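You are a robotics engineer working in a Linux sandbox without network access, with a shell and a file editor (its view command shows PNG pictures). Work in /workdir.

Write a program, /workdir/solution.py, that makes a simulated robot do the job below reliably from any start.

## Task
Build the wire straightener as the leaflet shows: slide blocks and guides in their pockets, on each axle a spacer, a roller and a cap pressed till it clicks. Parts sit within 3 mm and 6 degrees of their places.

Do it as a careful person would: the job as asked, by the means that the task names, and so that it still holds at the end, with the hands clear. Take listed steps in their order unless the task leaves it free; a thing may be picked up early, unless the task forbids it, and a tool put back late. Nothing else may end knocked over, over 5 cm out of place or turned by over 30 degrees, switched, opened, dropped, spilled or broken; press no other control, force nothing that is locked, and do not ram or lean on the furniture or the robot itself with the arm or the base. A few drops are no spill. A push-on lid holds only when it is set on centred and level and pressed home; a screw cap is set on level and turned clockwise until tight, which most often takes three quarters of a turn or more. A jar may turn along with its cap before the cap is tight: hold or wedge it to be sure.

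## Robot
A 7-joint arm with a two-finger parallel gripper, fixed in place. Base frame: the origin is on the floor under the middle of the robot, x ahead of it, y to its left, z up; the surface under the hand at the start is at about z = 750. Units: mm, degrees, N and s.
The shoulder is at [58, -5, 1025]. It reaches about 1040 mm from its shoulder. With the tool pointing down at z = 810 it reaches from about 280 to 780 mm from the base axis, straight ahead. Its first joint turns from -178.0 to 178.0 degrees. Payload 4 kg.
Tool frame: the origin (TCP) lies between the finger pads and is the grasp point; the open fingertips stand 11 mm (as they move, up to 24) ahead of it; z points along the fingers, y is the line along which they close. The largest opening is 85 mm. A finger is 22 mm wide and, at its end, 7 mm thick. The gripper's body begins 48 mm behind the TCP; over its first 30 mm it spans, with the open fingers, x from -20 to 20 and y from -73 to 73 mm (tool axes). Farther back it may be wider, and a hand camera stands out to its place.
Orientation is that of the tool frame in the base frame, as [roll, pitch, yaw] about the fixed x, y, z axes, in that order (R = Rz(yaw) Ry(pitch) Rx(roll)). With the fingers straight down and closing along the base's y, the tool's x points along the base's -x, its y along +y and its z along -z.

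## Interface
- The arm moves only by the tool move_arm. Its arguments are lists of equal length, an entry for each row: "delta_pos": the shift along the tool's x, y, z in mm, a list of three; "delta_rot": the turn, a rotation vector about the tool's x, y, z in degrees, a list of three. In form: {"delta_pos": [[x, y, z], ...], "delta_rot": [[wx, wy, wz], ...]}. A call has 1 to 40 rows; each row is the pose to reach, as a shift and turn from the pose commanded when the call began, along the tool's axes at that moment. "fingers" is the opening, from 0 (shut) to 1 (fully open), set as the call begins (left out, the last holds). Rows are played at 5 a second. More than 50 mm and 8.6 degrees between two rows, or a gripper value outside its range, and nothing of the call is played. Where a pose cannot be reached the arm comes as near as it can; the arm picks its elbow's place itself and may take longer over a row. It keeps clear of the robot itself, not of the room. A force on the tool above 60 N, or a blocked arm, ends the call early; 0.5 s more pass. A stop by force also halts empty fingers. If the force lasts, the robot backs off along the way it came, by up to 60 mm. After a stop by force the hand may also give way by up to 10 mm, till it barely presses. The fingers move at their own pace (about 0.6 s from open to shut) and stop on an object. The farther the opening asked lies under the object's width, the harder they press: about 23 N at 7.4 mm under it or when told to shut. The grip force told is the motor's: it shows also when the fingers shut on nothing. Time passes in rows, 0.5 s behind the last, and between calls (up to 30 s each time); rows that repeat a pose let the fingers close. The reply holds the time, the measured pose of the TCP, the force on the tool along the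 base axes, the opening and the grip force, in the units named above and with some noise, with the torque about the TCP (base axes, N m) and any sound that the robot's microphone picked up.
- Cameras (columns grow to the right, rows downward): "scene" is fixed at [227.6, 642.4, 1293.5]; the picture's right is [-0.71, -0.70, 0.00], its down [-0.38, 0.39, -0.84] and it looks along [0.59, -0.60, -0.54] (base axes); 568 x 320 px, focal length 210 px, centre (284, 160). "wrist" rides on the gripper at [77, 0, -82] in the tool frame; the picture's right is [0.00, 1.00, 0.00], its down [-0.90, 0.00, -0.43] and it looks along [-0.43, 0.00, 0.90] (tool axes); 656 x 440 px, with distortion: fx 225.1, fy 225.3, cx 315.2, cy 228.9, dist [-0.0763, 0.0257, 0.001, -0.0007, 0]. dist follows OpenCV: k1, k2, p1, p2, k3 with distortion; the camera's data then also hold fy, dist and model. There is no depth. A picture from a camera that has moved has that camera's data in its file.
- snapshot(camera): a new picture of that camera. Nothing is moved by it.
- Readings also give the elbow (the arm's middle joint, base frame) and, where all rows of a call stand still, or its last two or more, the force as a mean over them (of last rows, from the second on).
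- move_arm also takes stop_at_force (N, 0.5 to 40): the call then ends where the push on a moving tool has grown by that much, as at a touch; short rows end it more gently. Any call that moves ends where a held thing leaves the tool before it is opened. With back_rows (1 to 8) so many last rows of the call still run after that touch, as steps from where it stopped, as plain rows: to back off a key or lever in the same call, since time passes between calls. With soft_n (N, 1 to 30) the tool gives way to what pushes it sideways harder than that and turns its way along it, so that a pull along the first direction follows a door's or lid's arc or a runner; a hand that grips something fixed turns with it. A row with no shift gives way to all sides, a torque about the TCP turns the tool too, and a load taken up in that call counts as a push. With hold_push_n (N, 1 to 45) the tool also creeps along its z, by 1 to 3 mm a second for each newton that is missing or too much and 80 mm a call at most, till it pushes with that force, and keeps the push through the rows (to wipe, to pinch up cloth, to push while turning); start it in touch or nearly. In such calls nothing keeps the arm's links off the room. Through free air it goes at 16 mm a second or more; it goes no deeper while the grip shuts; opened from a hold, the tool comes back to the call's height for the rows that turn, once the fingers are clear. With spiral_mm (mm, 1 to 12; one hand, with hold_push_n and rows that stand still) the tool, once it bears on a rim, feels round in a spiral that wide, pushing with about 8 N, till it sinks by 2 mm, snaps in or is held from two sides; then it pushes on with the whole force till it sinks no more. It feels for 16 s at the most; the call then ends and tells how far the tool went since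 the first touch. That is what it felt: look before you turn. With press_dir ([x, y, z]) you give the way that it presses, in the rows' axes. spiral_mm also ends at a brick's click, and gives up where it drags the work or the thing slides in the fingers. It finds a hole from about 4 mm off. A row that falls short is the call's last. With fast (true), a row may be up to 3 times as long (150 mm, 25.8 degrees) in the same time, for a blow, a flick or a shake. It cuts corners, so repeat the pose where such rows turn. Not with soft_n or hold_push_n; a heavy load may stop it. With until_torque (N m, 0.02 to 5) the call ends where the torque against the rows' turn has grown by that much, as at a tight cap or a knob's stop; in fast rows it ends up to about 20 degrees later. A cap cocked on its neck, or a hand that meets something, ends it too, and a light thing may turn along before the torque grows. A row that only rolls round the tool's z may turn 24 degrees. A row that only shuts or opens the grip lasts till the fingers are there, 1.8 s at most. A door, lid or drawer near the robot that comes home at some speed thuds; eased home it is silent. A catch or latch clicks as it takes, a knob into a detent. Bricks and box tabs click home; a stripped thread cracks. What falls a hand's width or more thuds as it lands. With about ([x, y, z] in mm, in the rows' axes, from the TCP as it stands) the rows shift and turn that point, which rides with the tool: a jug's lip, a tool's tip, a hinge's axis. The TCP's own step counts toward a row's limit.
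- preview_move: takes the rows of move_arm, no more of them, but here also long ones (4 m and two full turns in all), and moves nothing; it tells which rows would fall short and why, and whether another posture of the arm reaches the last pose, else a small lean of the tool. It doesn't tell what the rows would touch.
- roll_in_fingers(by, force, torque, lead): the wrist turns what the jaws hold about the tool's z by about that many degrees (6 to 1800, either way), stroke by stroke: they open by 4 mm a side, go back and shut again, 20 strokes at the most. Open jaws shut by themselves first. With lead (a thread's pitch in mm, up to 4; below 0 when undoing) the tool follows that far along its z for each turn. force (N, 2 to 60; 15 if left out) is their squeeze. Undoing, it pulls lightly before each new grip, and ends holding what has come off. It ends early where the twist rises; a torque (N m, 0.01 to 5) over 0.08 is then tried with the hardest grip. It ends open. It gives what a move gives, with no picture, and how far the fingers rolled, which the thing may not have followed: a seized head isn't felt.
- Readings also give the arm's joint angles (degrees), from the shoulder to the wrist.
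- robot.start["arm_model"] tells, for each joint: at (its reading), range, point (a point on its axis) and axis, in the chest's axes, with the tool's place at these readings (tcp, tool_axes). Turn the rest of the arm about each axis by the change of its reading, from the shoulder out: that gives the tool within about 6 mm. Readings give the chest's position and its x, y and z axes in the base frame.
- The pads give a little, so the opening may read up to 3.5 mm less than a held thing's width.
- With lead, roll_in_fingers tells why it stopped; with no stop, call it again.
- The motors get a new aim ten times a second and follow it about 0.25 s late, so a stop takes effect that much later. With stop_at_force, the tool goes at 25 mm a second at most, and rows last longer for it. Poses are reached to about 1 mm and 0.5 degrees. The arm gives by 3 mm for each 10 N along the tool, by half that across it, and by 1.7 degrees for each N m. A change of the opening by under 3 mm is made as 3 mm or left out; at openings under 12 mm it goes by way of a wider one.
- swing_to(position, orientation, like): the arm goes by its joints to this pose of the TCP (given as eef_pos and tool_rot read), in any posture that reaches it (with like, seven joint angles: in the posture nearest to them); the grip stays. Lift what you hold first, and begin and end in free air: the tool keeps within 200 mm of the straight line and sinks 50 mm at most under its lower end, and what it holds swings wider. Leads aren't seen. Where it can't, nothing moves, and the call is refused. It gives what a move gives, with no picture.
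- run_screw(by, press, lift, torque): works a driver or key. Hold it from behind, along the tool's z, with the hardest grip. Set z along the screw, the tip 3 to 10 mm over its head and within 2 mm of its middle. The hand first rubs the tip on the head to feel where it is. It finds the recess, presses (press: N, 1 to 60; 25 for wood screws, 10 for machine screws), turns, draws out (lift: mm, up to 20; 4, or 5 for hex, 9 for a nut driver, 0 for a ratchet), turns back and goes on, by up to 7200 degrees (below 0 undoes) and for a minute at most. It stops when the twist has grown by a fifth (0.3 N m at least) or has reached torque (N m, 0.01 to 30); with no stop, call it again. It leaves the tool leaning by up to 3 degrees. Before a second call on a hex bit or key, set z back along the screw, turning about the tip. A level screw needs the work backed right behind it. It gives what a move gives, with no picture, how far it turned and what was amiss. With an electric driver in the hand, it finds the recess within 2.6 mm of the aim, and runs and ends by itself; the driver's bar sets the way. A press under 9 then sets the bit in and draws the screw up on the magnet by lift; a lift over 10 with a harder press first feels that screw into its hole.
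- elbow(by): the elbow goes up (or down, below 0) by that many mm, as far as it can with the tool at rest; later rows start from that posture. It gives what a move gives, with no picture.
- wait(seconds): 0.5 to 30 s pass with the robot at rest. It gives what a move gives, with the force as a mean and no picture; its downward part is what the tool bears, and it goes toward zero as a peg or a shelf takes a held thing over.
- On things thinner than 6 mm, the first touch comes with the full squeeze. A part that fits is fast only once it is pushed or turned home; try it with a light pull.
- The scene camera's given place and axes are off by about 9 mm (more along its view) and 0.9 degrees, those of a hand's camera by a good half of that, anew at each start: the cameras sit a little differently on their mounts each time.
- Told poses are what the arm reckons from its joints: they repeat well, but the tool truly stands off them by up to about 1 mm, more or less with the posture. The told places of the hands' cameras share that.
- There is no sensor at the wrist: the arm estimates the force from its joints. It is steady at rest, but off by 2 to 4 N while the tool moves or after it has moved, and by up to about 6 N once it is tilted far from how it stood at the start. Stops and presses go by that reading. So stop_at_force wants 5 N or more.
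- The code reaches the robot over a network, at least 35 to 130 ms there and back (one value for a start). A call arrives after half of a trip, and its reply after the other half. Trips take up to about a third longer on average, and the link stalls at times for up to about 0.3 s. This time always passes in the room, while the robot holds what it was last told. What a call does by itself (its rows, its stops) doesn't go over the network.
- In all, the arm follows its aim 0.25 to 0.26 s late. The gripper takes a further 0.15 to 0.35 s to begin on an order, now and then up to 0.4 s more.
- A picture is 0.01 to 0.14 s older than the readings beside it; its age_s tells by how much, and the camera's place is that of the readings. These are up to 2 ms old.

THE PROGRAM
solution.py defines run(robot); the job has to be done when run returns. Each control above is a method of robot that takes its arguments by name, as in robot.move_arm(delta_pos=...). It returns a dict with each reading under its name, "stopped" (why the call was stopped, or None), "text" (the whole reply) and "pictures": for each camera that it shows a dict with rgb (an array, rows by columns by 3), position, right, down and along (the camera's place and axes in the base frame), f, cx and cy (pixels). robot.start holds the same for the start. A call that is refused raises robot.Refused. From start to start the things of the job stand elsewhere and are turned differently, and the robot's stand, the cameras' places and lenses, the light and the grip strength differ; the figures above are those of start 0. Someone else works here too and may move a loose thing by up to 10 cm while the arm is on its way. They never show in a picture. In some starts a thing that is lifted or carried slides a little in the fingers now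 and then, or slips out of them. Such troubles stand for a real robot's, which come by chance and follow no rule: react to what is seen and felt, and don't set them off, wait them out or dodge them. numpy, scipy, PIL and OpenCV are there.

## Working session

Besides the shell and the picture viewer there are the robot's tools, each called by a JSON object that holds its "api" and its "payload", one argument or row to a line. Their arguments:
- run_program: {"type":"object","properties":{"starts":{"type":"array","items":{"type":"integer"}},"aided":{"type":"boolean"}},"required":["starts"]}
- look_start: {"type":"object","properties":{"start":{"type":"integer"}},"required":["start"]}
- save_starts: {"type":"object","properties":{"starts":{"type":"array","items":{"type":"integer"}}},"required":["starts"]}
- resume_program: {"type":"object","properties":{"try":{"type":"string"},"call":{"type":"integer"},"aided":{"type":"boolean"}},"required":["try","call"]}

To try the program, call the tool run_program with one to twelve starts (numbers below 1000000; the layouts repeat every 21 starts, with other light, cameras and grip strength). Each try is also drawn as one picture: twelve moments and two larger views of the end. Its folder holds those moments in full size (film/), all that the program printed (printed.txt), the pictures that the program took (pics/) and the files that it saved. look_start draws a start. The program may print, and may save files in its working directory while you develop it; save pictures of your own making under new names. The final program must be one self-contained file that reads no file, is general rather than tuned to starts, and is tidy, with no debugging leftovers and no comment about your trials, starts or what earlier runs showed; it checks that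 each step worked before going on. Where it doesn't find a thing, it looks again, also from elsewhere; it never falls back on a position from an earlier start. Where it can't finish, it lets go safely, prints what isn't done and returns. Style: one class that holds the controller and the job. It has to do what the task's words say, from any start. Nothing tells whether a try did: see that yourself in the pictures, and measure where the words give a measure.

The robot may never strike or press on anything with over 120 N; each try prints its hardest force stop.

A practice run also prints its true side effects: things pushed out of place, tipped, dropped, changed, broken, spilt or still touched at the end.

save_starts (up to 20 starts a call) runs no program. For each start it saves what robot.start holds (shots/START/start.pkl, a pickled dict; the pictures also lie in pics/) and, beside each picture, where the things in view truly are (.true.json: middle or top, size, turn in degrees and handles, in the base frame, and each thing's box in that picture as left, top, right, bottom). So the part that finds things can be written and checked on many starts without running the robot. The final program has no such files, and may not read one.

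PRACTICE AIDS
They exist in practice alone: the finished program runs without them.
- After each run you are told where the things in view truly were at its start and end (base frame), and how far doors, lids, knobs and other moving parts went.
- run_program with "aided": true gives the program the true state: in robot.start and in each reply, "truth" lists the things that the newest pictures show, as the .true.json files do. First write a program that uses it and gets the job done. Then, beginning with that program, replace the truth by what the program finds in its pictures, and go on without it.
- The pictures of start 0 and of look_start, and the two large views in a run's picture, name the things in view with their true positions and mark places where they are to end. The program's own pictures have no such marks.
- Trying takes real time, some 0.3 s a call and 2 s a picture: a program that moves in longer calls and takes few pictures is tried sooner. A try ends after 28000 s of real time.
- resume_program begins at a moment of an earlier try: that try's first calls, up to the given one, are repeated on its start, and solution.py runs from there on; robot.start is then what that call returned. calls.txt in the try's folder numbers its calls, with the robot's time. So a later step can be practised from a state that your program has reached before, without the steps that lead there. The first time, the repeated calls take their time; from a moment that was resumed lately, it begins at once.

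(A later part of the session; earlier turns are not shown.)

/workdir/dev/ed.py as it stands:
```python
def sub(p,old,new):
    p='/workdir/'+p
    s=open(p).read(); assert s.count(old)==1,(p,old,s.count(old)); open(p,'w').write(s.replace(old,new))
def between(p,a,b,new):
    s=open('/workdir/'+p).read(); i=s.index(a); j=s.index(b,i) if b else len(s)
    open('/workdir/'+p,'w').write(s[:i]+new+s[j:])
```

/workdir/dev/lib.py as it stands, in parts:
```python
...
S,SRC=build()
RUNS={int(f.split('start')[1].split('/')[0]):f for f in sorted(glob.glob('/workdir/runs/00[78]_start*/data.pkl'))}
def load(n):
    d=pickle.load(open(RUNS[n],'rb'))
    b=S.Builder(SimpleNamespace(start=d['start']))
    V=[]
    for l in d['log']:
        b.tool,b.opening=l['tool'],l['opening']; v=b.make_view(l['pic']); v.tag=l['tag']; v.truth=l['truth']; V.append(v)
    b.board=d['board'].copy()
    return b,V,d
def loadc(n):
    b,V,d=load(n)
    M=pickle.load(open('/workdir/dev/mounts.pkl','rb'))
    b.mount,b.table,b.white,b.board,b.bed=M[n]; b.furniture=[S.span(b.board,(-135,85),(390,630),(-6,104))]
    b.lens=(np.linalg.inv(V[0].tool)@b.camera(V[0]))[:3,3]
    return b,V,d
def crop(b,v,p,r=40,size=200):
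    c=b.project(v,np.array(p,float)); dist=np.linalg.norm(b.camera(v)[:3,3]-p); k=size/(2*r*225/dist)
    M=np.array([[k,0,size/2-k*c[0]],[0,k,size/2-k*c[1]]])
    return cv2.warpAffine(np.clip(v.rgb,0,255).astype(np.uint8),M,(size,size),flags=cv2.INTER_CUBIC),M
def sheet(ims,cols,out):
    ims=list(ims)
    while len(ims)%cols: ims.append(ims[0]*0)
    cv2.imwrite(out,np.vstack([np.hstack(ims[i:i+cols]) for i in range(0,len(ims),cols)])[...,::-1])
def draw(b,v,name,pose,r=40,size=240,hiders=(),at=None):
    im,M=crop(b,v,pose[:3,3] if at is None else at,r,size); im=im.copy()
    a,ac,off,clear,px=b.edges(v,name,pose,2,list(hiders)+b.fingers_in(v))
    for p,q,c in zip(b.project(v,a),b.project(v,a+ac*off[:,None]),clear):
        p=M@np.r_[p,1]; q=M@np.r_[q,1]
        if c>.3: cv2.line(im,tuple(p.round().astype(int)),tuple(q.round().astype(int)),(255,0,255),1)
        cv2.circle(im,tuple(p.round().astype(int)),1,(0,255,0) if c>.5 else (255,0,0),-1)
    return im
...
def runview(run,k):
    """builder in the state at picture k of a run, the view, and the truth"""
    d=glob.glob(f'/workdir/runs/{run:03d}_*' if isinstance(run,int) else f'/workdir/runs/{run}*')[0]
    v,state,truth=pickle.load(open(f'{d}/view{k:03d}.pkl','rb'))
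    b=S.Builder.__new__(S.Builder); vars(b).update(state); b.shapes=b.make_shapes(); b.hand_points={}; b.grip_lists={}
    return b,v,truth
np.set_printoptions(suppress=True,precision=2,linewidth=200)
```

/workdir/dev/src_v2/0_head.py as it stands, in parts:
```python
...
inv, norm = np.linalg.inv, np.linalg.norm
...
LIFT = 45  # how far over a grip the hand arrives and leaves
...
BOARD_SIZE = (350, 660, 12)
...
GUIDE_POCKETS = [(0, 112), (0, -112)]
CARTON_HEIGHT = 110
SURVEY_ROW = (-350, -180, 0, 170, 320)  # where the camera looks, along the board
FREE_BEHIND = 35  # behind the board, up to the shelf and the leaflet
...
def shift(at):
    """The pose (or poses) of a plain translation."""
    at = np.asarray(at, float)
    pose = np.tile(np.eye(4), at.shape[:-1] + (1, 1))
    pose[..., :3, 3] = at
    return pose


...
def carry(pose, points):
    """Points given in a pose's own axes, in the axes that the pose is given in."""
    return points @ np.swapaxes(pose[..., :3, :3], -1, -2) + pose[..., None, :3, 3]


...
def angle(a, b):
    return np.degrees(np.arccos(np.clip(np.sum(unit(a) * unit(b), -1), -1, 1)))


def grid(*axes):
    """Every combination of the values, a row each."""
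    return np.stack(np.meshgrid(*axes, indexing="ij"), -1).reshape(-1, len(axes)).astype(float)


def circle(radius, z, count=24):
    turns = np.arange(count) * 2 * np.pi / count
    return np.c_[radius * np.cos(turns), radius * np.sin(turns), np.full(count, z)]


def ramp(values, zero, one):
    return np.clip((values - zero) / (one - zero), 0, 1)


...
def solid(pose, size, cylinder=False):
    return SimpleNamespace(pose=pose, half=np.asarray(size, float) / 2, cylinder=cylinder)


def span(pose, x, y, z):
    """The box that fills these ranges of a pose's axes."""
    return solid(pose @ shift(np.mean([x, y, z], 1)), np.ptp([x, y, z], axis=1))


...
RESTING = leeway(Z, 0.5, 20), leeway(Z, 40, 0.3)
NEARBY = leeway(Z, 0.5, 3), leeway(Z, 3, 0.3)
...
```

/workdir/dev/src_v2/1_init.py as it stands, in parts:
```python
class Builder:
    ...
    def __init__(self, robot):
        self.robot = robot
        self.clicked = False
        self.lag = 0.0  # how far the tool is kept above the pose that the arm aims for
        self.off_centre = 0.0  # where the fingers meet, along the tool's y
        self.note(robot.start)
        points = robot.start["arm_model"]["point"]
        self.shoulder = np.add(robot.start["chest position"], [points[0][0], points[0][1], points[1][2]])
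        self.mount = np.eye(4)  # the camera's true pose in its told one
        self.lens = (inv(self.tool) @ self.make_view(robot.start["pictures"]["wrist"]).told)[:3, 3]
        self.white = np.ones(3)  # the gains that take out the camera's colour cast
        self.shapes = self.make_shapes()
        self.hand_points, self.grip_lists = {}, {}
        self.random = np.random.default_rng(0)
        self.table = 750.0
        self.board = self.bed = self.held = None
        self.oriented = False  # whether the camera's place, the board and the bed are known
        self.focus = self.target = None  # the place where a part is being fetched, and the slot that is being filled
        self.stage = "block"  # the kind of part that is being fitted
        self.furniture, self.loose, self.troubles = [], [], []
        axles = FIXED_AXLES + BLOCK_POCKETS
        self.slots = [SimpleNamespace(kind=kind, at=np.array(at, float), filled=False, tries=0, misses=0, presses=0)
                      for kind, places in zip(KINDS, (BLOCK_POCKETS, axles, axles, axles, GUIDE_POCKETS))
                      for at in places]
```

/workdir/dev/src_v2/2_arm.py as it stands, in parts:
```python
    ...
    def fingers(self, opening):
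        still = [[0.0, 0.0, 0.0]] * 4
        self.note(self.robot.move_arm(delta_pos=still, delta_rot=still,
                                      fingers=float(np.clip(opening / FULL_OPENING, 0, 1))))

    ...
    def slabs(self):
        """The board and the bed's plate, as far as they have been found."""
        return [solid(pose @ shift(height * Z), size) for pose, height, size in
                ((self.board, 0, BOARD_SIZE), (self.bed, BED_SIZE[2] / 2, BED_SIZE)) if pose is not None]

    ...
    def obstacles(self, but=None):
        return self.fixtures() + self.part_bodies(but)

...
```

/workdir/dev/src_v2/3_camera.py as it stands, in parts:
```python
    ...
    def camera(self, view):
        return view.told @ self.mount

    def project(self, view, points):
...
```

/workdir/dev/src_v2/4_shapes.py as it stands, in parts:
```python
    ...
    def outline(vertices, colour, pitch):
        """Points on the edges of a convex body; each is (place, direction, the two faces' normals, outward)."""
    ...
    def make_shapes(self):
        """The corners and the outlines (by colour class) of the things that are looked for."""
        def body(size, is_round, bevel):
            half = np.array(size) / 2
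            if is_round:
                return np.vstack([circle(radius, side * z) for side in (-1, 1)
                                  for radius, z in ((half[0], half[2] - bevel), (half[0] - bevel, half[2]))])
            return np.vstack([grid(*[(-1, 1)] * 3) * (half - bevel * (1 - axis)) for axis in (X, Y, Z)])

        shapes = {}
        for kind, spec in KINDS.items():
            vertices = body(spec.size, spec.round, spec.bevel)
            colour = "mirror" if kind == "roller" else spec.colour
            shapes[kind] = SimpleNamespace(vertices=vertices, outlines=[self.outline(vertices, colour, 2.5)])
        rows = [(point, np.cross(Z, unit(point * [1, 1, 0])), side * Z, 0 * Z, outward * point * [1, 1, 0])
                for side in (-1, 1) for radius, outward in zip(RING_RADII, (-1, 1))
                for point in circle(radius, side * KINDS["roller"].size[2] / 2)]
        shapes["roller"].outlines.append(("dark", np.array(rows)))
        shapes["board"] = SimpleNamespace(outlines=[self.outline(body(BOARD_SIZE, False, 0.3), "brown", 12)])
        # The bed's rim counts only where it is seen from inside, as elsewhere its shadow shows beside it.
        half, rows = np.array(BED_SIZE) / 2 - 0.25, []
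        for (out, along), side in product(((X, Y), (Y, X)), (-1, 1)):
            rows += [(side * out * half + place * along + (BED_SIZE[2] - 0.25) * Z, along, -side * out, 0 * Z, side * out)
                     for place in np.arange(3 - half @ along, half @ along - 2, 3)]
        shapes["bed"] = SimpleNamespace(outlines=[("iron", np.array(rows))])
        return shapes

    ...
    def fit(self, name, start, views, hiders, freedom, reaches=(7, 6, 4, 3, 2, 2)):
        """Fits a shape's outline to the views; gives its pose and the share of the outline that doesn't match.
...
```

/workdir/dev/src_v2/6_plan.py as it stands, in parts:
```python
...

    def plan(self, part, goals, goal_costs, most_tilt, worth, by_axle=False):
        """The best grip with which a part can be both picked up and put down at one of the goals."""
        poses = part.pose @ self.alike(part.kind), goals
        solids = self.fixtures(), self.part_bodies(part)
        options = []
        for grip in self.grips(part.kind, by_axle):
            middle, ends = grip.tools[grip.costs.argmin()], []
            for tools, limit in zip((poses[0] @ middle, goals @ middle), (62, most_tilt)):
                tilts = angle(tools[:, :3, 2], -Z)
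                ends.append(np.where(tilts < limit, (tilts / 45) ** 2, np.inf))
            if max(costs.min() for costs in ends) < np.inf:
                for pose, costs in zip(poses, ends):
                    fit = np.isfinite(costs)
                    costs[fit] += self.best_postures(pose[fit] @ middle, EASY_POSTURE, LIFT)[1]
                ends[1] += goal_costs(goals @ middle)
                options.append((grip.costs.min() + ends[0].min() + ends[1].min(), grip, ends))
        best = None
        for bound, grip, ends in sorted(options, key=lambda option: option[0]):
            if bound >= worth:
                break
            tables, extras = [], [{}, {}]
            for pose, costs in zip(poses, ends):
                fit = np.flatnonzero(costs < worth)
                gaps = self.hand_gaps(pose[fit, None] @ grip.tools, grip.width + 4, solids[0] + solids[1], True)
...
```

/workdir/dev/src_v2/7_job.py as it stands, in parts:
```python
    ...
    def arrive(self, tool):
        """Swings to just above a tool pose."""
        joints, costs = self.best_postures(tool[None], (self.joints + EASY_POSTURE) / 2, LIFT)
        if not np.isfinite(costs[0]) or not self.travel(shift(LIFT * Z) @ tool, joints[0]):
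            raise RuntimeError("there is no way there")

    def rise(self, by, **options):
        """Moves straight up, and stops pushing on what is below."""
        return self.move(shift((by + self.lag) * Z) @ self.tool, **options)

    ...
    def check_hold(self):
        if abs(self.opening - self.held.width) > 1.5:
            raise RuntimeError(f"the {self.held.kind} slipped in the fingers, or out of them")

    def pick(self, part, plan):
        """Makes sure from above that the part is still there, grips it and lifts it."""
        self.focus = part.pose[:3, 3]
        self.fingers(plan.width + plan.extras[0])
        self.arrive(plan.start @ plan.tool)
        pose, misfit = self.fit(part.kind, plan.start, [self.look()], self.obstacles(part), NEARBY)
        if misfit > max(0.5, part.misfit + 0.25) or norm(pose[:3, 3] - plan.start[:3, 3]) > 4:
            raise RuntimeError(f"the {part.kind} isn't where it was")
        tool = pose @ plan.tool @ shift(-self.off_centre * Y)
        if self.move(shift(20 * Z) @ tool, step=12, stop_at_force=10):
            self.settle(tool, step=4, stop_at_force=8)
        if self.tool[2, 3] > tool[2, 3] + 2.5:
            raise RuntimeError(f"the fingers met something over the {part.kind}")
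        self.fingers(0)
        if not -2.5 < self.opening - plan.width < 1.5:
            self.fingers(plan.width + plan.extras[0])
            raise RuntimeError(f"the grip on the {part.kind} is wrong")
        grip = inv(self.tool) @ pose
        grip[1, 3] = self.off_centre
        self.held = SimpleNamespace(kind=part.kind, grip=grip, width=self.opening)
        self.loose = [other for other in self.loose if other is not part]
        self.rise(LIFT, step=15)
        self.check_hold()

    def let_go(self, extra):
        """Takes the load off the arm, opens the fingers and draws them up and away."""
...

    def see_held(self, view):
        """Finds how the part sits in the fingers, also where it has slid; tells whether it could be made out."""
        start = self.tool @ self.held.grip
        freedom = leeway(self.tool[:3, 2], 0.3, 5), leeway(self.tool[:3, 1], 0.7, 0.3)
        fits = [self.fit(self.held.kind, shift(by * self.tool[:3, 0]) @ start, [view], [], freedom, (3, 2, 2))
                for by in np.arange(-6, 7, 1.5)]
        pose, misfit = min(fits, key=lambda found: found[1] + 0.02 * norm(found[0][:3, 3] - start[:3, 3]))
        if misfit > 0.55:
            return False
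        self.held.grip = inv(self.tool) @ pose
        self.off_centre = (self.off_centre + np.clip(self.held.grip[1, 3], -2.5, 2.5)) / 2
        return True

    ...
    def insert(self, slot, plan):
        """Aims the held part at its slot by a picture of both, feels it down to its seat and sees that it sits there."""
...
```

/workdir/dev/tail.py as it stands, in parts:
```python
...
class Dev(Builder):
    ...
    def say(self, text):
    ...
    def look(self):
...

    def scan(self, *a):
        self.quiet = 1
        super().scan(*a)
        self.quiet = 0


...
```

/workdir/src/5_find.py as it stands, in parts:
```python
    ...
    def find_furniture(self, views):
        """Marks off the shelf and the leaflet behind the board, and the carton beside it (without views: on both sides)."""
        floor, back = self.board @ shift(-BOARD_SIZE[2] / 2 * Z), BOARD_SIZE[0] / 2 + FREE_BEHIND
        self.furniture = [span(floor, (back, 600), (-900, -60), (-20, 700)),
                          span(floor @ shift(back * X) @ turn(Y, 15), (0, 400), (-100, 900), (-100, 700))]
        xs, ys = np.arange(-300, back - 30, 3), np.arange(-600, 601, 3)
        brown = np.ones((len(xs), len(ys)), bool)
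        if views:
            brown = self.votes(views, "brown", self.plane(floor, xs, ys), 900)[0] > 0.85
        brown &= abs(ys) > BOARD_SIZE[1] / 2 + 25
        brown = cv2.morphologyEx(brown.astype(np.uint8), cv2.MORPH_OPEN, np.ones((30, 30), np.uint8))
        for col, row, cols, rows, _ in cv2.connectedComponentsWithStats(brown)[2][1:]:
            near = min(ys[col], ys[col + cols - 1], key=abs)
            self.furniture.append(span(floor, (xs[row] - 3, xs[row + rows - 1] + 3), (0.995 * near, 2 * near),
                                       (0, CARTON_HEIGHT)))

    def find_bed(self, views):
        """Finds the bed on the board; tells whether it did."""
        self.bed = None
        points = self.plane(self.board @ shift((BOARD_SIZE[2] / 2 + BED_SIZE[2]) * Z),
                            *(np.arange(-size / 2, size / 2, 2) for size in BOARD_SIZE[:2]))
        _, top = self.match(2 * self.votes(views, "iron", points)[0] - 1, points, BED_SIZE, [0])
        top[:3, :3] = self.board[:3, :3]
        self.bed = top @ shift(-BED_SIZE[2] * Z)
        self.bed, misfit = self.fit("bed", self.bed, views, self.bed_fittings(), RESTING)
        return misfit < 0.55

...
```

```bash
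cd /workdir; export OMP_NUM_THREADS=1 OPENBLAS_NUM_THREADS=1; cat > dev/t_tmp.py <<'E'
from lib import *
ims=[]
for k in (65,69,70,71,77):
    b,v,truth=runview('015_start134',k); v.maps={}
    p=[p for p in b.loose if p.kind=='roller'][0]
    pose,m=b.fit('roller',p.pose,[v],b.obstacles(p),S.NEARBY)
    print(k,p.pose[:3,3],pose[:3,3],m,b.table,[ (t['name'],t['centre']) for t in truth if 'roller' in t['name'] and t['centre'][1]>300])
    print(b.mount[:3,3], S.Rotation.from_matrix(b.mount[:3,:3]).as_rotvec(degrees=True), b.camera(v)[:3,3])
    for dz in (0,-1,-2,-3):
        print('  dz',dz,b.fit('roller',S.shift(dz*S.Z)@p.pose,[v],b.obstacles(p),S.NEARBY)[1])
    ims.append(draw(b,v,'roller',pose,r=30,size=320,hiders=b.obstacles(p)))
    ims.append(crop(b,v,pose[:3,3],30,320)[0])
sheet(ims,4,'/tmp/a.png')
E
cd dev; python t_tmp.py
```

```text
65 [608.88 447.13 757.96] [609.79 446.87 757.96] 0.6247819052278631 752.4179319576533 [('grooved steel roller', [612.0, 447.0, 756.0])]
[-3.17  3.13  6.59] [ 0.25  0.5  -0.22] [617.06 484.06 920.37]
  dz 0 0.6247819052278631
  dz -1 0.6348642523148537
  dz -2 0.6114975442624258
  dz -3 0.6081539555595057
69 [609.07 447.59 758.12] [609.41 447.17 758.16] 0.059181131184179336 752.4179319576533 [('grooved steel roller', [612.0, 447.0, 756.0])]
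[-3.17  3.13  6.59] [ 0.25  0.5  -0.22] [605.28 441.2  931.55]
  dz 0 0.059181131184179336
  dz -1 0.06615849583086553
  dz -2 0.07953607626342718
  dz -3 0.11184373635087963
70 [609.07 447.59 758.12] [608.63 446.45 757.93] 0.21865344720407753 752.4179319576533 [('grooved steel roller', [612.0, 447.0, 756.0])]
[-3.17  3.13  6.59] [ 0.25  0.5  -0.22] [516.19 440.42 906.35]
  dz 0 0.21865344720407753
  dz -1 0.19554872727998485
  dz -2 0.07445494505727035
  dz -3 0.05383197346708235
71 [609.08 446.78 758.1 ] [610.02 447.09 758.11] 0.6665510745778473 752.4179319576533 [('grooved steel roller', [612.0, 447.0, 756.0])]
[-3.17  3.13  6.59] [ 0.25  0.5  -0.22] [617.45 484.55 920.35]
  dz 0 0.6665510745778473
  dz -1 0.6652098824232116
  dz -2 0.6540873536232534
  dz -3 0.6575099475836232
77 [609.15 446.83 758.1 ] [610.09 446.96 758.08] 0.7294164139153253 752.4179319576533 [('grooved steel roller', [612.0, 447.0, 756.0])]
[-3.17  3.13  6.59] [ 0.25  0.5  -0.22] [614.3  485.86 920.84]
  dz 0 0.7294164139153253
  dz -1 0.7322980457401342
  dz -2 0.7171322087906044
  dz -3 0.7169676716555606
```

View /tmp/a.png

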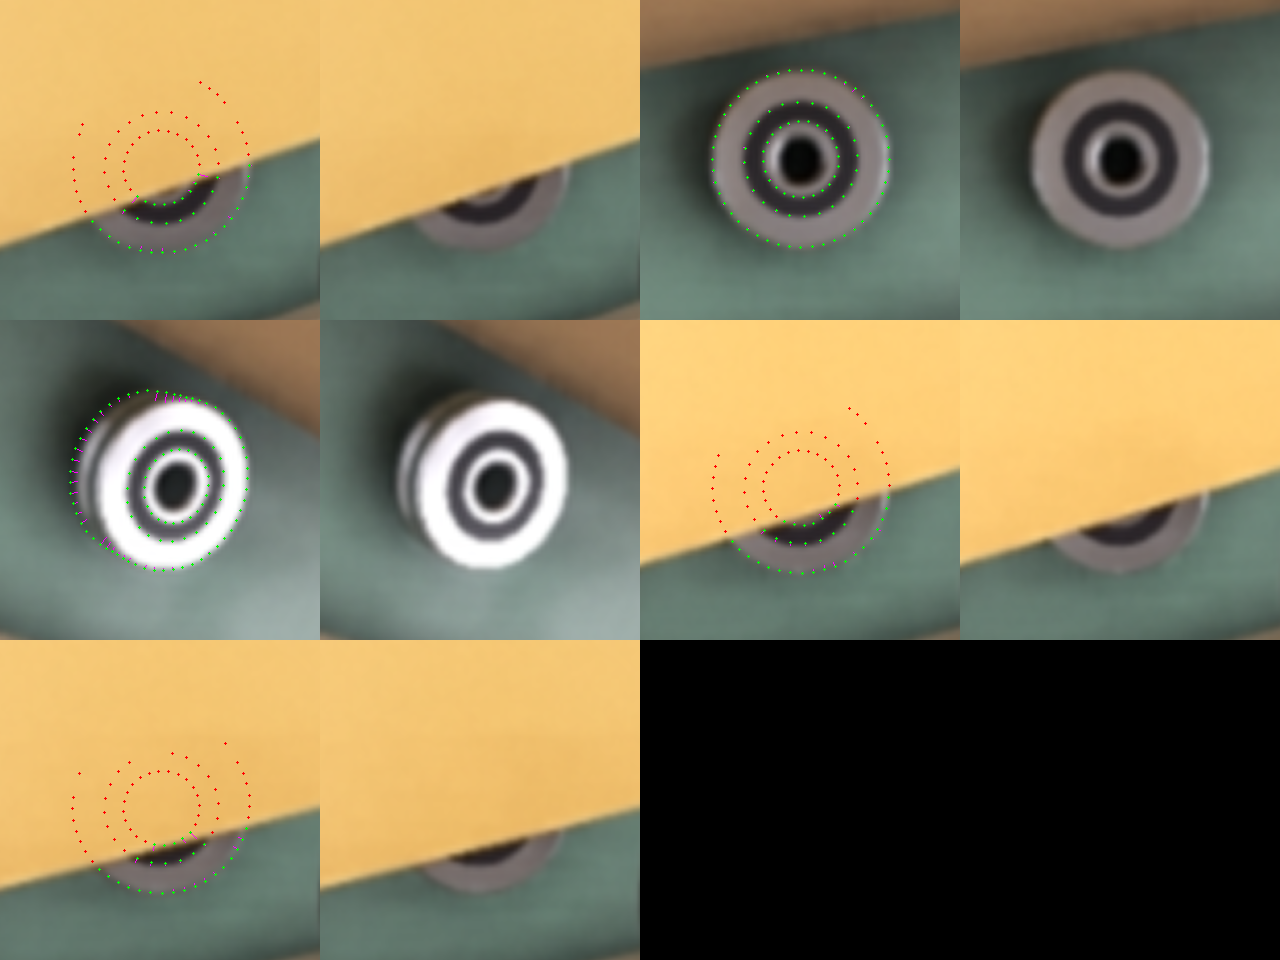

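```bash
cd /workdir; export OMP_NUM_THREADS=1 OPENBLAS_NUM_THREADS=1; cat > dev/t_tmp.py <<'E'
from lib import *
import json
b,v,truth=runview('015_start134',65); v.maps={}
print(b.board)
for f in b.furniture: print(f.pose[:3,3],f.half, np.degrees(np.arctan2(f.pose[1,0],f.pose[0,0])))
for t in truth: print(t)
ims=[]
for k in (65,69,7,8,9):
    b2,v,truth=runview('015_start134',k); v.maps={}
    im=v.rgb.copy()
    for f in b.furniture[2:]:
        for a in range(3):
            for s in S.grid((-1,1),(-1,1)):
                pts=np.array([np.insert(s,a,t) for t in np.linspace(-1,1,200)])*f.half
                for p in b.project(v,S.carry(f.pose,pts)):
                    cv2.circle(im,tuple(p.round().astype(int).tolist()),1,(255,0,255),-1)
    ims.append(im)
sheet(ims,2,'/tmp/a.png')
E
cd dev; python t_tmp.py; python - <<'E'
import json,glob
for s in sorted(glob.glob('/workdir/shots/*'),key=lambda s:int(s.split('/')[-1]))[:21]:
    for f in glob.glob(s+'/**/*scene*.true.json',recursive=True):
        d=json.load(open(f))
        L=d if isinstance(d,list) else d.get('things',d)
        print(s.split('/')[-1],[(t['name'],t.get('centre') or t.get('top'),t.get('size'),t.get('yaw')) for t in L if 'carton' in t['name'] or 'box' in t['name']])
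E
```

```text
[[  1.     0.     0.   632.43]
 [ -0.     1.     0.    80.78]
 [ -0.    -0.     1.   757.21]
 [  0.     0.     0.     1.  ]]
[1038.09 -399.25 1090.36] [195. 420. 360.] -0.017457988000295393
[1113.94  480.69  987.95] [200. 500. 400.] -0.021635431268930312
[625.23 673.8  806.07] [103.5  198.99  55.  ] -0.017457988000295393
{'name': 'blue slide block', 'centre': [721.0, 47.0, 800.0], 'size': [26.0, 32.0, 49.0], 'yaw': 90.0, 'tilt': 0, 'foot_top_z': [776.0, 825.0]}
{'name': 'blue slide block', 'centre': [721.0, 113.0, 800.0], 'size': [26.0, 32.0, 49.0], 'yaw': 90.0, 'tilt': 0, 'foot_top_z': [776.0, 825.0]}
{'name': 'yellow wire guide', 'centre': [461.0, -64.0, 784.0], 'size': [16.0, 22.0, 45.0], 'yaw': 5.0, 'tilt': 0, 'foot_top_z': [762.0, 807.0]}
{'name': 'yellow wire guide', 'centre': [735.0, -208.0, 784.0], 'size': [16.0, 22.0, 45.0], 'yaw': 169.0, 'tilt': 0, 'foot_top_z': [762.0, 807.0]}
{'name': 'grooved steel roller', 'centre': [721.0, 113.0, 810.0], 'size': [32.0, 32.0, 12.0], 'yaw': -165.0, 'tilt': 0, 'foot_top_z': [804.0, 816.0]}
{'name': 'grooved steel roller', 'centre': [750.0, 146.0, 810.0], 'size': [32.0, 32.0, 12.0], 'yaw': -88.0, 'tilt': 0, 'foot_top_z': [804.0, 816.0]}
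{'name': 'grooved steel roller', 'centre': [749.0, 14.0, 810.0], 'size': [32.0, 32.0, 12.0], 'yaw': -63.0, 'tilt': 0, 'foot_top_z': [804.0, 816.0]}
{'name': 'grooved steel roller', 'centre': [612.0, 447.0, 756.0], 'size': [32.0, 32.0, 12.0], 'yaw': 64.0, 'tilt': 0, 'foot_top_z': [750.0, 762.0]}
{'name': 'grooved steel roller', 'centre': [749.0, 80.0, 810.0], 'size': [32.0, 32.0, 12.0], 'yaw': 53.0, 'tilt': 0, 'foot_top_z': [804.0, 816.0]}
{'name': 'carton of handles', 'centre': [610.0, 590.0, 805.0], 'size': [240.0, 220.0, 110.0], 'yaw': -90.0, 'tilt': 0, 'foot_top_z': [750.0, 860.0]}
{'name': 'straightener kit board', 'centre': [635.0, 80.0, 759.0], 'size': [660.0, 350.0, 18.0], 'yaw': -90.0, 'tilt': 0, 'foot_top_z': [750.0, 768.0]}
{'name': 'straightener bed', 'centre': [735.0, 80.0, 793.0], 'size': [260.0, 90.0, 63.0], 'yaw': -90.0, 'tilt': 0, 'foot_top_z': [762.0, 825.0]}
{'name': 'straightener leaflet', 'centre': [951.0, 232.0, 883.0], 'size': [420.0, 193.0, 265.0], 'yaw': -93.0, 'tilt': 0, 'foot_top_z': [750.0, 1015.0]}
0 []
1 []
2 []
3 []
4 []
5 []
6 []
7 []
8 []
9 []
10 []
11 []
12 []
13 []
14 []
15 []
16 []
17 []
18 []
19 []
105 []
```

View /tmp/a.png

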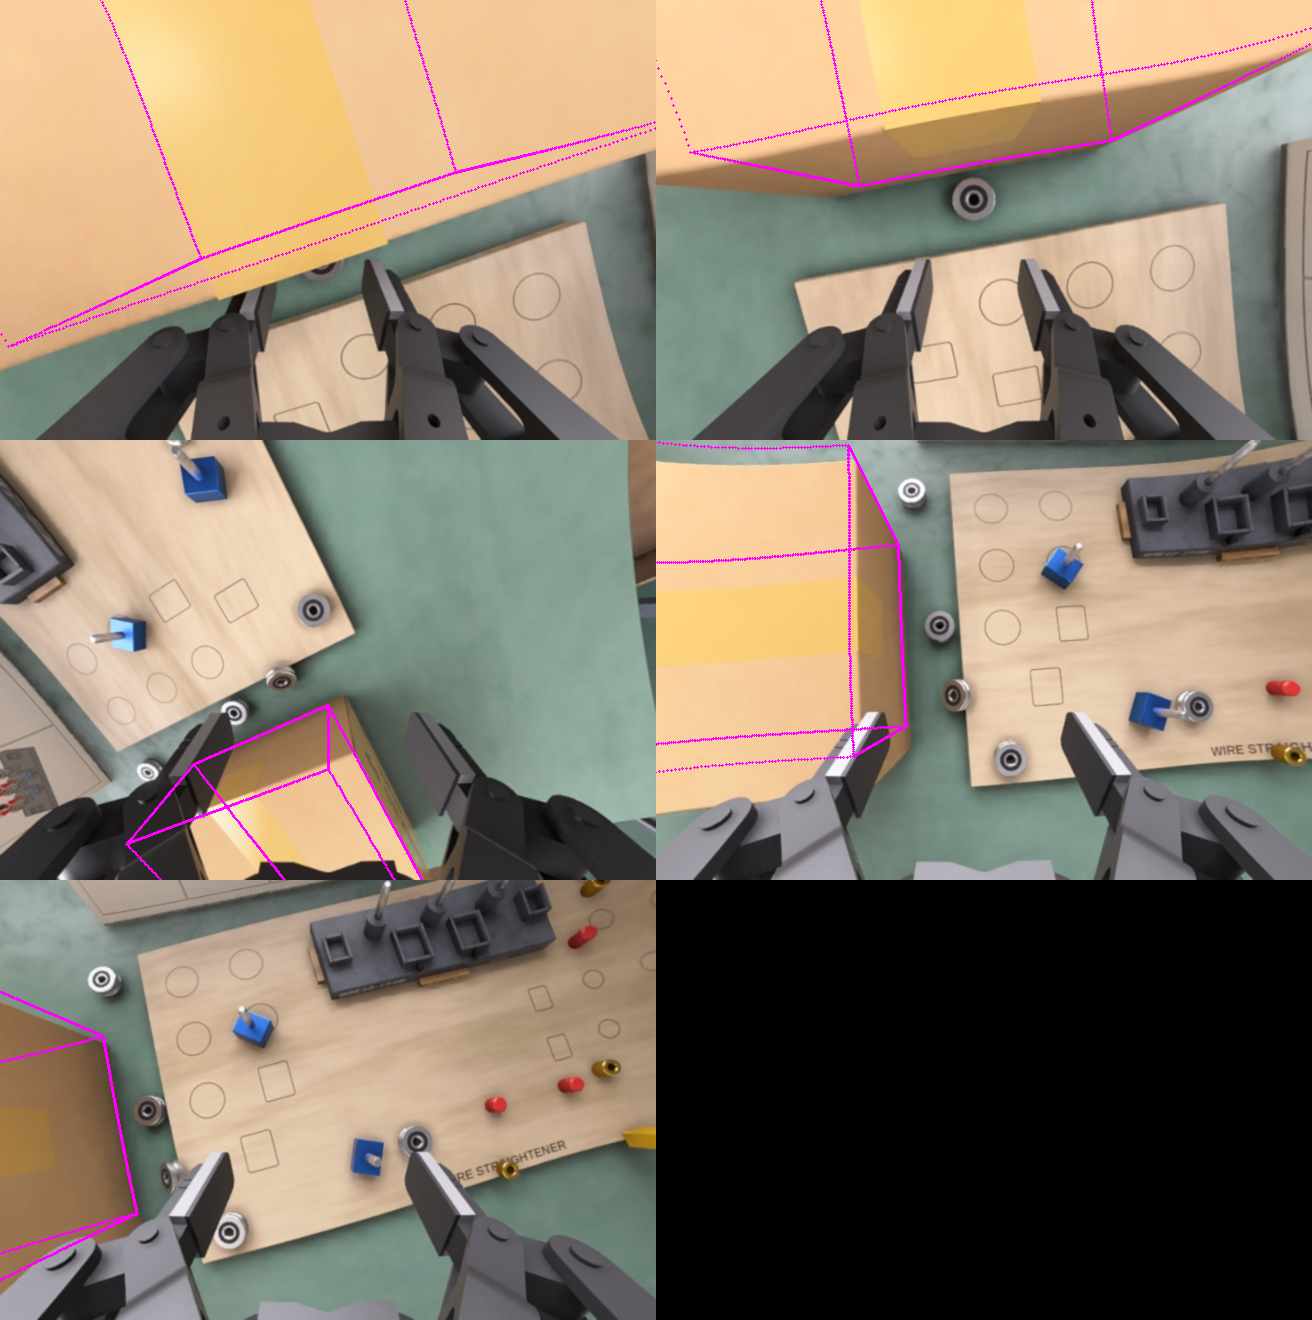

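```bash
cd /workdir; cat dev/t_survey.py; cat dev/ed.py; sed -n 150,180p src/2_arm.py; for r in runs/009* runs/01[0-5]*; do echo $r $(grep -m1 "< survey\|> step" $r/log.txt | cut -c1-40); done
```

```text
import sys; sys.path.insert(0,'/workdir/dev')
from lib import *
import time
for run,k0,k1 in eval(sys.argv[1]):
    b=runview(run,1)[0]; vs=[runview(run,k)[1] for k in range(k0,k1)]
    for v in vs: v.maps={}
    it=iter(vs); b.look_at=lambda *a,**k: next(it); b.table=750.; b.mount=np.eye(4); f=b.fit
    def fit(name,start,*a):
        p,m=f(name,start,*a)
        if name in('board','bed'): print(name,start[:3,3],p[:3,3],round(m,2))
        return p,m
    b.fit=fit; t=time.time(); b.survey(); print(run,len(b.loose),b.lacking(),round(time.time()-t),[(x.pose[:3,3],x.half) for x in b.furniture[2:]],[(p.kind,p.pose[:3,3],round(float(p.misfit),2),bool(p.sure)) for p in b.loose if p.misfit>.3 or not p.sure])
def sub(p,old,new):
    p='/workdir/'+p
    s=open(p).read(); assert s.count(old)==1,(p,old,s.count(old)); open(p,'w').write(s.replace(old,new))
def between(p,a,b,new):
    s=open('/workdir/'+p).read(); i=s.index(a); j=s.index(b,i) if b else len(s)
    open('/workdir/'+p,'w').write(s[:i]+new+s[j:])
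        """The hand in its own axes: pads, finger links, knuckles and body, then wrist and cameras."""
        half, tip, own = opening / 2, np.interp(opening, *FINGER_REACH), np.eye(4)
        boxes = []
        for x, y, z in (((-11, 11), (0, 7), (-37, 0)), ((-7.5, 7.5), (7, 13), (-26, -6)),
                        ((-9, 9), (7, 17), (-42, -26)), ((-16, 16), (1, 31), (-62, -39))):
            boxes += [span(own, x, side * (half + np.array(y)), tip + np.array(z)) for side in (-1, 1)]
        return boxes + [span(own, (-20, 20), (-73, 73), (-100, -50)), span(own, (-42, 42), (-42, 42), (-330, -78)),
                        span(own, (62, 108), (-24, 24), (-122, -68)), span(own, (35, 82), (-48, 48), (-172, -135))]

    def hand_gaps(self, tools, opening, solids, tips_only=False):
        """How far the hand stays from the solids at each of these tool poses."""
        key = round(opening), tips_only
        if key not in self.hand_points:
            points = []
            for box in self.hand_solids(key[0])[:2 if tips_only else None]:
                pitch = 5.5 if box.half.max() < 19 and box.half.min() < 4 else 6 + box.half.max() / 6
                ticks = grid(*(np.linspace(-1, 1, int(2 * half / pitch + 1.9)) for half in box.half))
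                sides = np.sum(abs(ticks) == 1, 1)
                keep = (sides > 1) & (ticks[:, 2] > 0) if tips_only else sides > 0
                points.append(carry(box.pose, ticks[keep] * box.half))
            self.hand_points[key] = np.vstack(points)
        return self.gaps(carry(tools, self.hand_points[key]), solids)

    @staticmethod
    def gaps(clouds, solids, beyond=20.0):
        """The least distance of each point cloud from the solids (below 0 inside), as far as `beyond`."""
        points = np.ascontiguousarray(clouds.reshape(-1, 3).T)
        least = np.full(points.shape[1], float(beyond))
        low, high = points.min(1, initial=np.inf), points.max(1, initial=-np.inf)
        for body in solids:
            middle, extent = body.pose[:3, 3], abs(body.pose[:3, :3]) @ body.half + beyond
runs/009_start4 28.8 #22 p11 > step [{kind=block at=[-
runs/010_start4 40.5 r41 #32 p16 > step [{kind=block a
runs/011_start15 37.5 r49 #32 p16 > step [{kind=block a
runs/011_start2 39.2 r45 #32 p16 > step [{kind=block a
runs/011_start7
runs/012_start2 42.9 r51 #37 p18 > step [{kind=block a
runs/012_start7 223.2 r205 #142 p70 > step [{kind=block
runs/015_start134 47.6 r44 #35 p17 > step [{kind=block a
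runs/015_start140 70.3 r66 #41 p20 > step [{kind=block a
runs/015_start143 46.1 r46 #35 p17 > step [{kind=block a
```

```bash
cd /workdir; export OMP_NUM_THREADS=1 OPENBLAS_NUM_THREADS=1; cat > dev/e1.py <<'E'
from ed import *
sub('src/0_head.py','CARTON_HEIGHT = 110\n','CARTON_SIZE = (220, 240, 110)\n')
sub('src/4_shapes.py','''        shapes["board"] = SimpleNamespace(outlines=[self.outline(body(BOARD_SIZE, False, 0.3), "brown", 12)])
''','''        for name, size in (("board", BOARD_SIZE), ("carton", CARTON_SIZE)):
            shapes[name] = SimpleNamespace(outlines=[self.outline(body(size, False, 0.3), "brown", 12)])
''')
between('src/5_find.py','''        for col, row, cols, rows, _ in cv2.connectedComponentsWithStats(brown)''','''    def find_bed(''','''        for col, row, cols, rows, _ in cv2.connectedComponentsWithStats(brown)[2][1:]:
            near = min(ys[col], ys[col + cols - 1], key=abs)
            middle = [xs[row + rows // 2], near + np.sign(near) * CARTON_SIZE[1] / 2, CARTON_SIZE[2] / 2]
            pose, misfit = floor @ shift(middle), 1.0
            if views:
                pose, misfit = self.fit("carton", pose, views, self.slabs(), RESTING, (22, 16, 10, 5, 3, 2, 2))
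            self.furniture.append(solid(pose, np.add(CARTON_SIZE, 2)) if misfit < 0.55 else
                                  span(floor, (xs[row] - 25, xs[row + rows - 1] + 25), (0.98 * near, 2 * near),
                                       (0, CARTON_SIZE[2] + 2)))

''')
E
cd dev; python e1.py; cat > t_carton.py <<'E'
from lib import *
import re
def test(tag,b,V,truth):
    f=b.fit
    def fit(name,start,*a):
        p,m=f(name,start,*a); print(tag,name,'start',start[:3,3]-b.board[:3,3],'fit',p[:3,3]-b.board[:3,3],'yaw %.1f'%np.degrees(np.arctan2(p[1,0],p[0,0])),round(m,2)); return p,m
    b.fit=fit; b.find_furniture(V)
    if len(b.furniture)!=3: print(tag,'N',len(b.furniture))
for n in RUNS:
    b,V,d=loadc(n); V=[v for v in V if 'survey' in str(v.tag)] or V
    for v in V: v.maps={}
    test(n,b,V,None)
for run,k1 in (('010_start4',16),('011_start15',16),('012_start2',18),('015_start134',17),('015_start140',20),('015_start143',17)):
    b=runview(run,k1+1)[0]; V=[runview(run,k)[1] for k in range(k1-(13 if k1==16 else 14),k1+1)]
    for v in V: v.maps={}
    test(run,b,V,None)
E
python t_carton.py
```

```text
1 carton start [ -8.16 519.03  48.84] fit [-24.5  510.64  48.7 ] yaw -0.2 0.11
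1 carton start [ 149.02 -600.23   49.2 ] fit [ 176.52 -599.36   49.13] yaw 0.0 0.64
1 N 4
5 carton start [-35.47 516.02  49.17] fit [-25.14 510.38  48.66] yaw -0.1 0.08
10 carton start [-11.58 516.02  48.91] fit [-25.4  510.61  48.72] yaw -0.1 0.08
11 carton start [-43.95 516.07  49.22] fit [-24.11 510.32  48.9 ] yaw -0.2 0.12
12 carton start [-11.91 516.    49.05] fit [-25.53 510.59  48.83] yaw -0.0 0.09
13 carton start [ 14.61 516.01  48.99] fit [-25.25 510.28  48.92] yaw 0.1 0.11
13 carton start [ 150.57 -599.87   48.83] fit [ 114.43 -598.79   48.72] yaw 0.1 0.5
13 N 4
14 carton start [ -3.01 515.99  49.11] fit [-25.25 510.56  48.86] yaw -0.1 0.09
15 carton start [  8.81 516.    49.02] fit [-25.66 510.39  48.86] yaw -0.1 0.09
17 carton start [-15.28 515.98  49.09] fit [-25.62 510.5   48.78] yaw -0.0 0.08
17 carton start [ 150.42 -599.91   48.78] fit [ 118.02 -598.89   48.6 ] yaw 0.1 0.55
17 N 4
2 carton start [ -6.   516.    48.97] fit [-25.17 510.71  48.51] yaw -0.1 0.06
3 carton start [ 12.16 515.96  49.36] fit [-25.22 511.04  49.42] yaw -0.1 0.1
6 carton start [ -0.43 515.97  49.29] fit [-25.6  510.57  48.96] yaw 0.1 0.08
7 carton start [-17.52 515.96  49.59] fit [-25.51 510.79  48.98] yaw -0.0 0.09
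8 carton start [-45.5  515.96  48.96] fit [-26.07 510.33  48.86] yaw -0.0 0.08
010_start4 carton start [-18.33 516.01  48.73] fit [-25.5  510.55  48.68] yaw 0.0 0.1
011_start15 carton start [-12.46 515.99  49.04] fit [-25.57 510.23  48.97] yaw 0.0 0.1
012_start2 carton start [ -9.09 516.03  48.69] fit [-25.08 510.8   48.88] yaw 0.0 0.11
015_start134 carton start [ -8.72 516.02  48.88] fit [-25.02 509.95  48.83] yaw -0.1 0.09
015_start140 carton start [-17.7  516.    49.09] fit [-24.64 511.23  48.93] yaw -0.1 0.08
015_start143 carton start [-17.77 515.98  49.26] fit [-24.48 510.63  49.18] yaw -0.1 0.07
```

```bash
cd /workdir; export OMP_NUM_THREADS=1 OPENBLAS_NUM_THREADS=1; cat > dev/e1.py <<'E'
from ed import *
sub('src/5_find.py','np.add(CARTON_SIZE, 2)) if misfit < 0.55 else','np.add(CARTON_SIZE, 2)) if misfit < 0.35 else')
sub('src/1_init.py','''        self.furniture, self.loose, self.troubles = [], [], []
''','''        self.furniture, self.loose = [], []
        self.troubles = []  # the places where fetching a part went wrong
        self.misgrips = []  # the places and tool poses of picks that didn't work
''')
sub('src/6_plan.py','''                ends[1] += goal_costs(goals @ middle)
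''','''                for tool in self.misgrips_at(part):
                    ends[0] += ramp(angle((poses[0] @ middle)[:, :3, 0], tool[:3, 0]), 70, 0)
                ends[1] += goal_costs(goals @ middle)
''')
sub('src/6_plan.py','''    def plan(self, part,''','''    def misgrips_at(self, part):
        """The tool poses with which picking has already failed where this part is."""
        return [tool for place, tool in self.misgrips if norm(place - part.pose[:3, 3]) < 10]

    def plan(self, part,''')
between('src/7_job.py','''        self.focus = part.pose[:3, 3]
        self.fingers(plan.width + plan.extras[0])''','''        tool = pose @ plan.tool''','''        self.focus = part.pose[:3, 3]
        self.misgrips.append((self.focus, plan.start @ plan.tool))
        self.fingers(plan.width + plan.extras[0])
        self.arrive(plan.start @ plan.tool)
        pose, misfit = self.fit(part.kind, plan.start, [self.look()], self.obstacles(part), NEARBY)
        if misfit > max(0.5, part.misfit + 0.25) or norm(pose[:3, 3] - plan.start[:3, 3]) > 4:
            if not part.examined or len(self.misgrips_at(part)) < 3:
                raise RuntimeError(f"the {part.kind} isn't where it was")
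            pose = plan.start  # close looks keep finding it there, so it is only hard to see from over the grip
''')
sub('src/7_job.py','''        self.rise(LIFT, step=15)
        self.check_hold()
''','''        self.rise(LIFT, step=15)
        self.check_hold()
        self.misgrips.pop()
''')
sub('dev/tail.py','''    def scan(self, *a):''','''    def see_held(self, view):
        self.quiet, before = 1, self.held.grip
        seen = super().see_held(view)
        self.quiet = 0
        self.say(f"see_held {seen} d{self.held.grip[:3, 3] - before[:3, 3]}")
        return seen

    def scan(self, *a):''')
sub('dev/lib.py','b.grip_lists={}\n    return b,v,truth','b.grip_lists={}; vars(b).setdefault("misgrips",[])\n    return b,v,truth')
E
cd dev; python e1.py; ./mk.sh
```

```text
1542 solution.py
```

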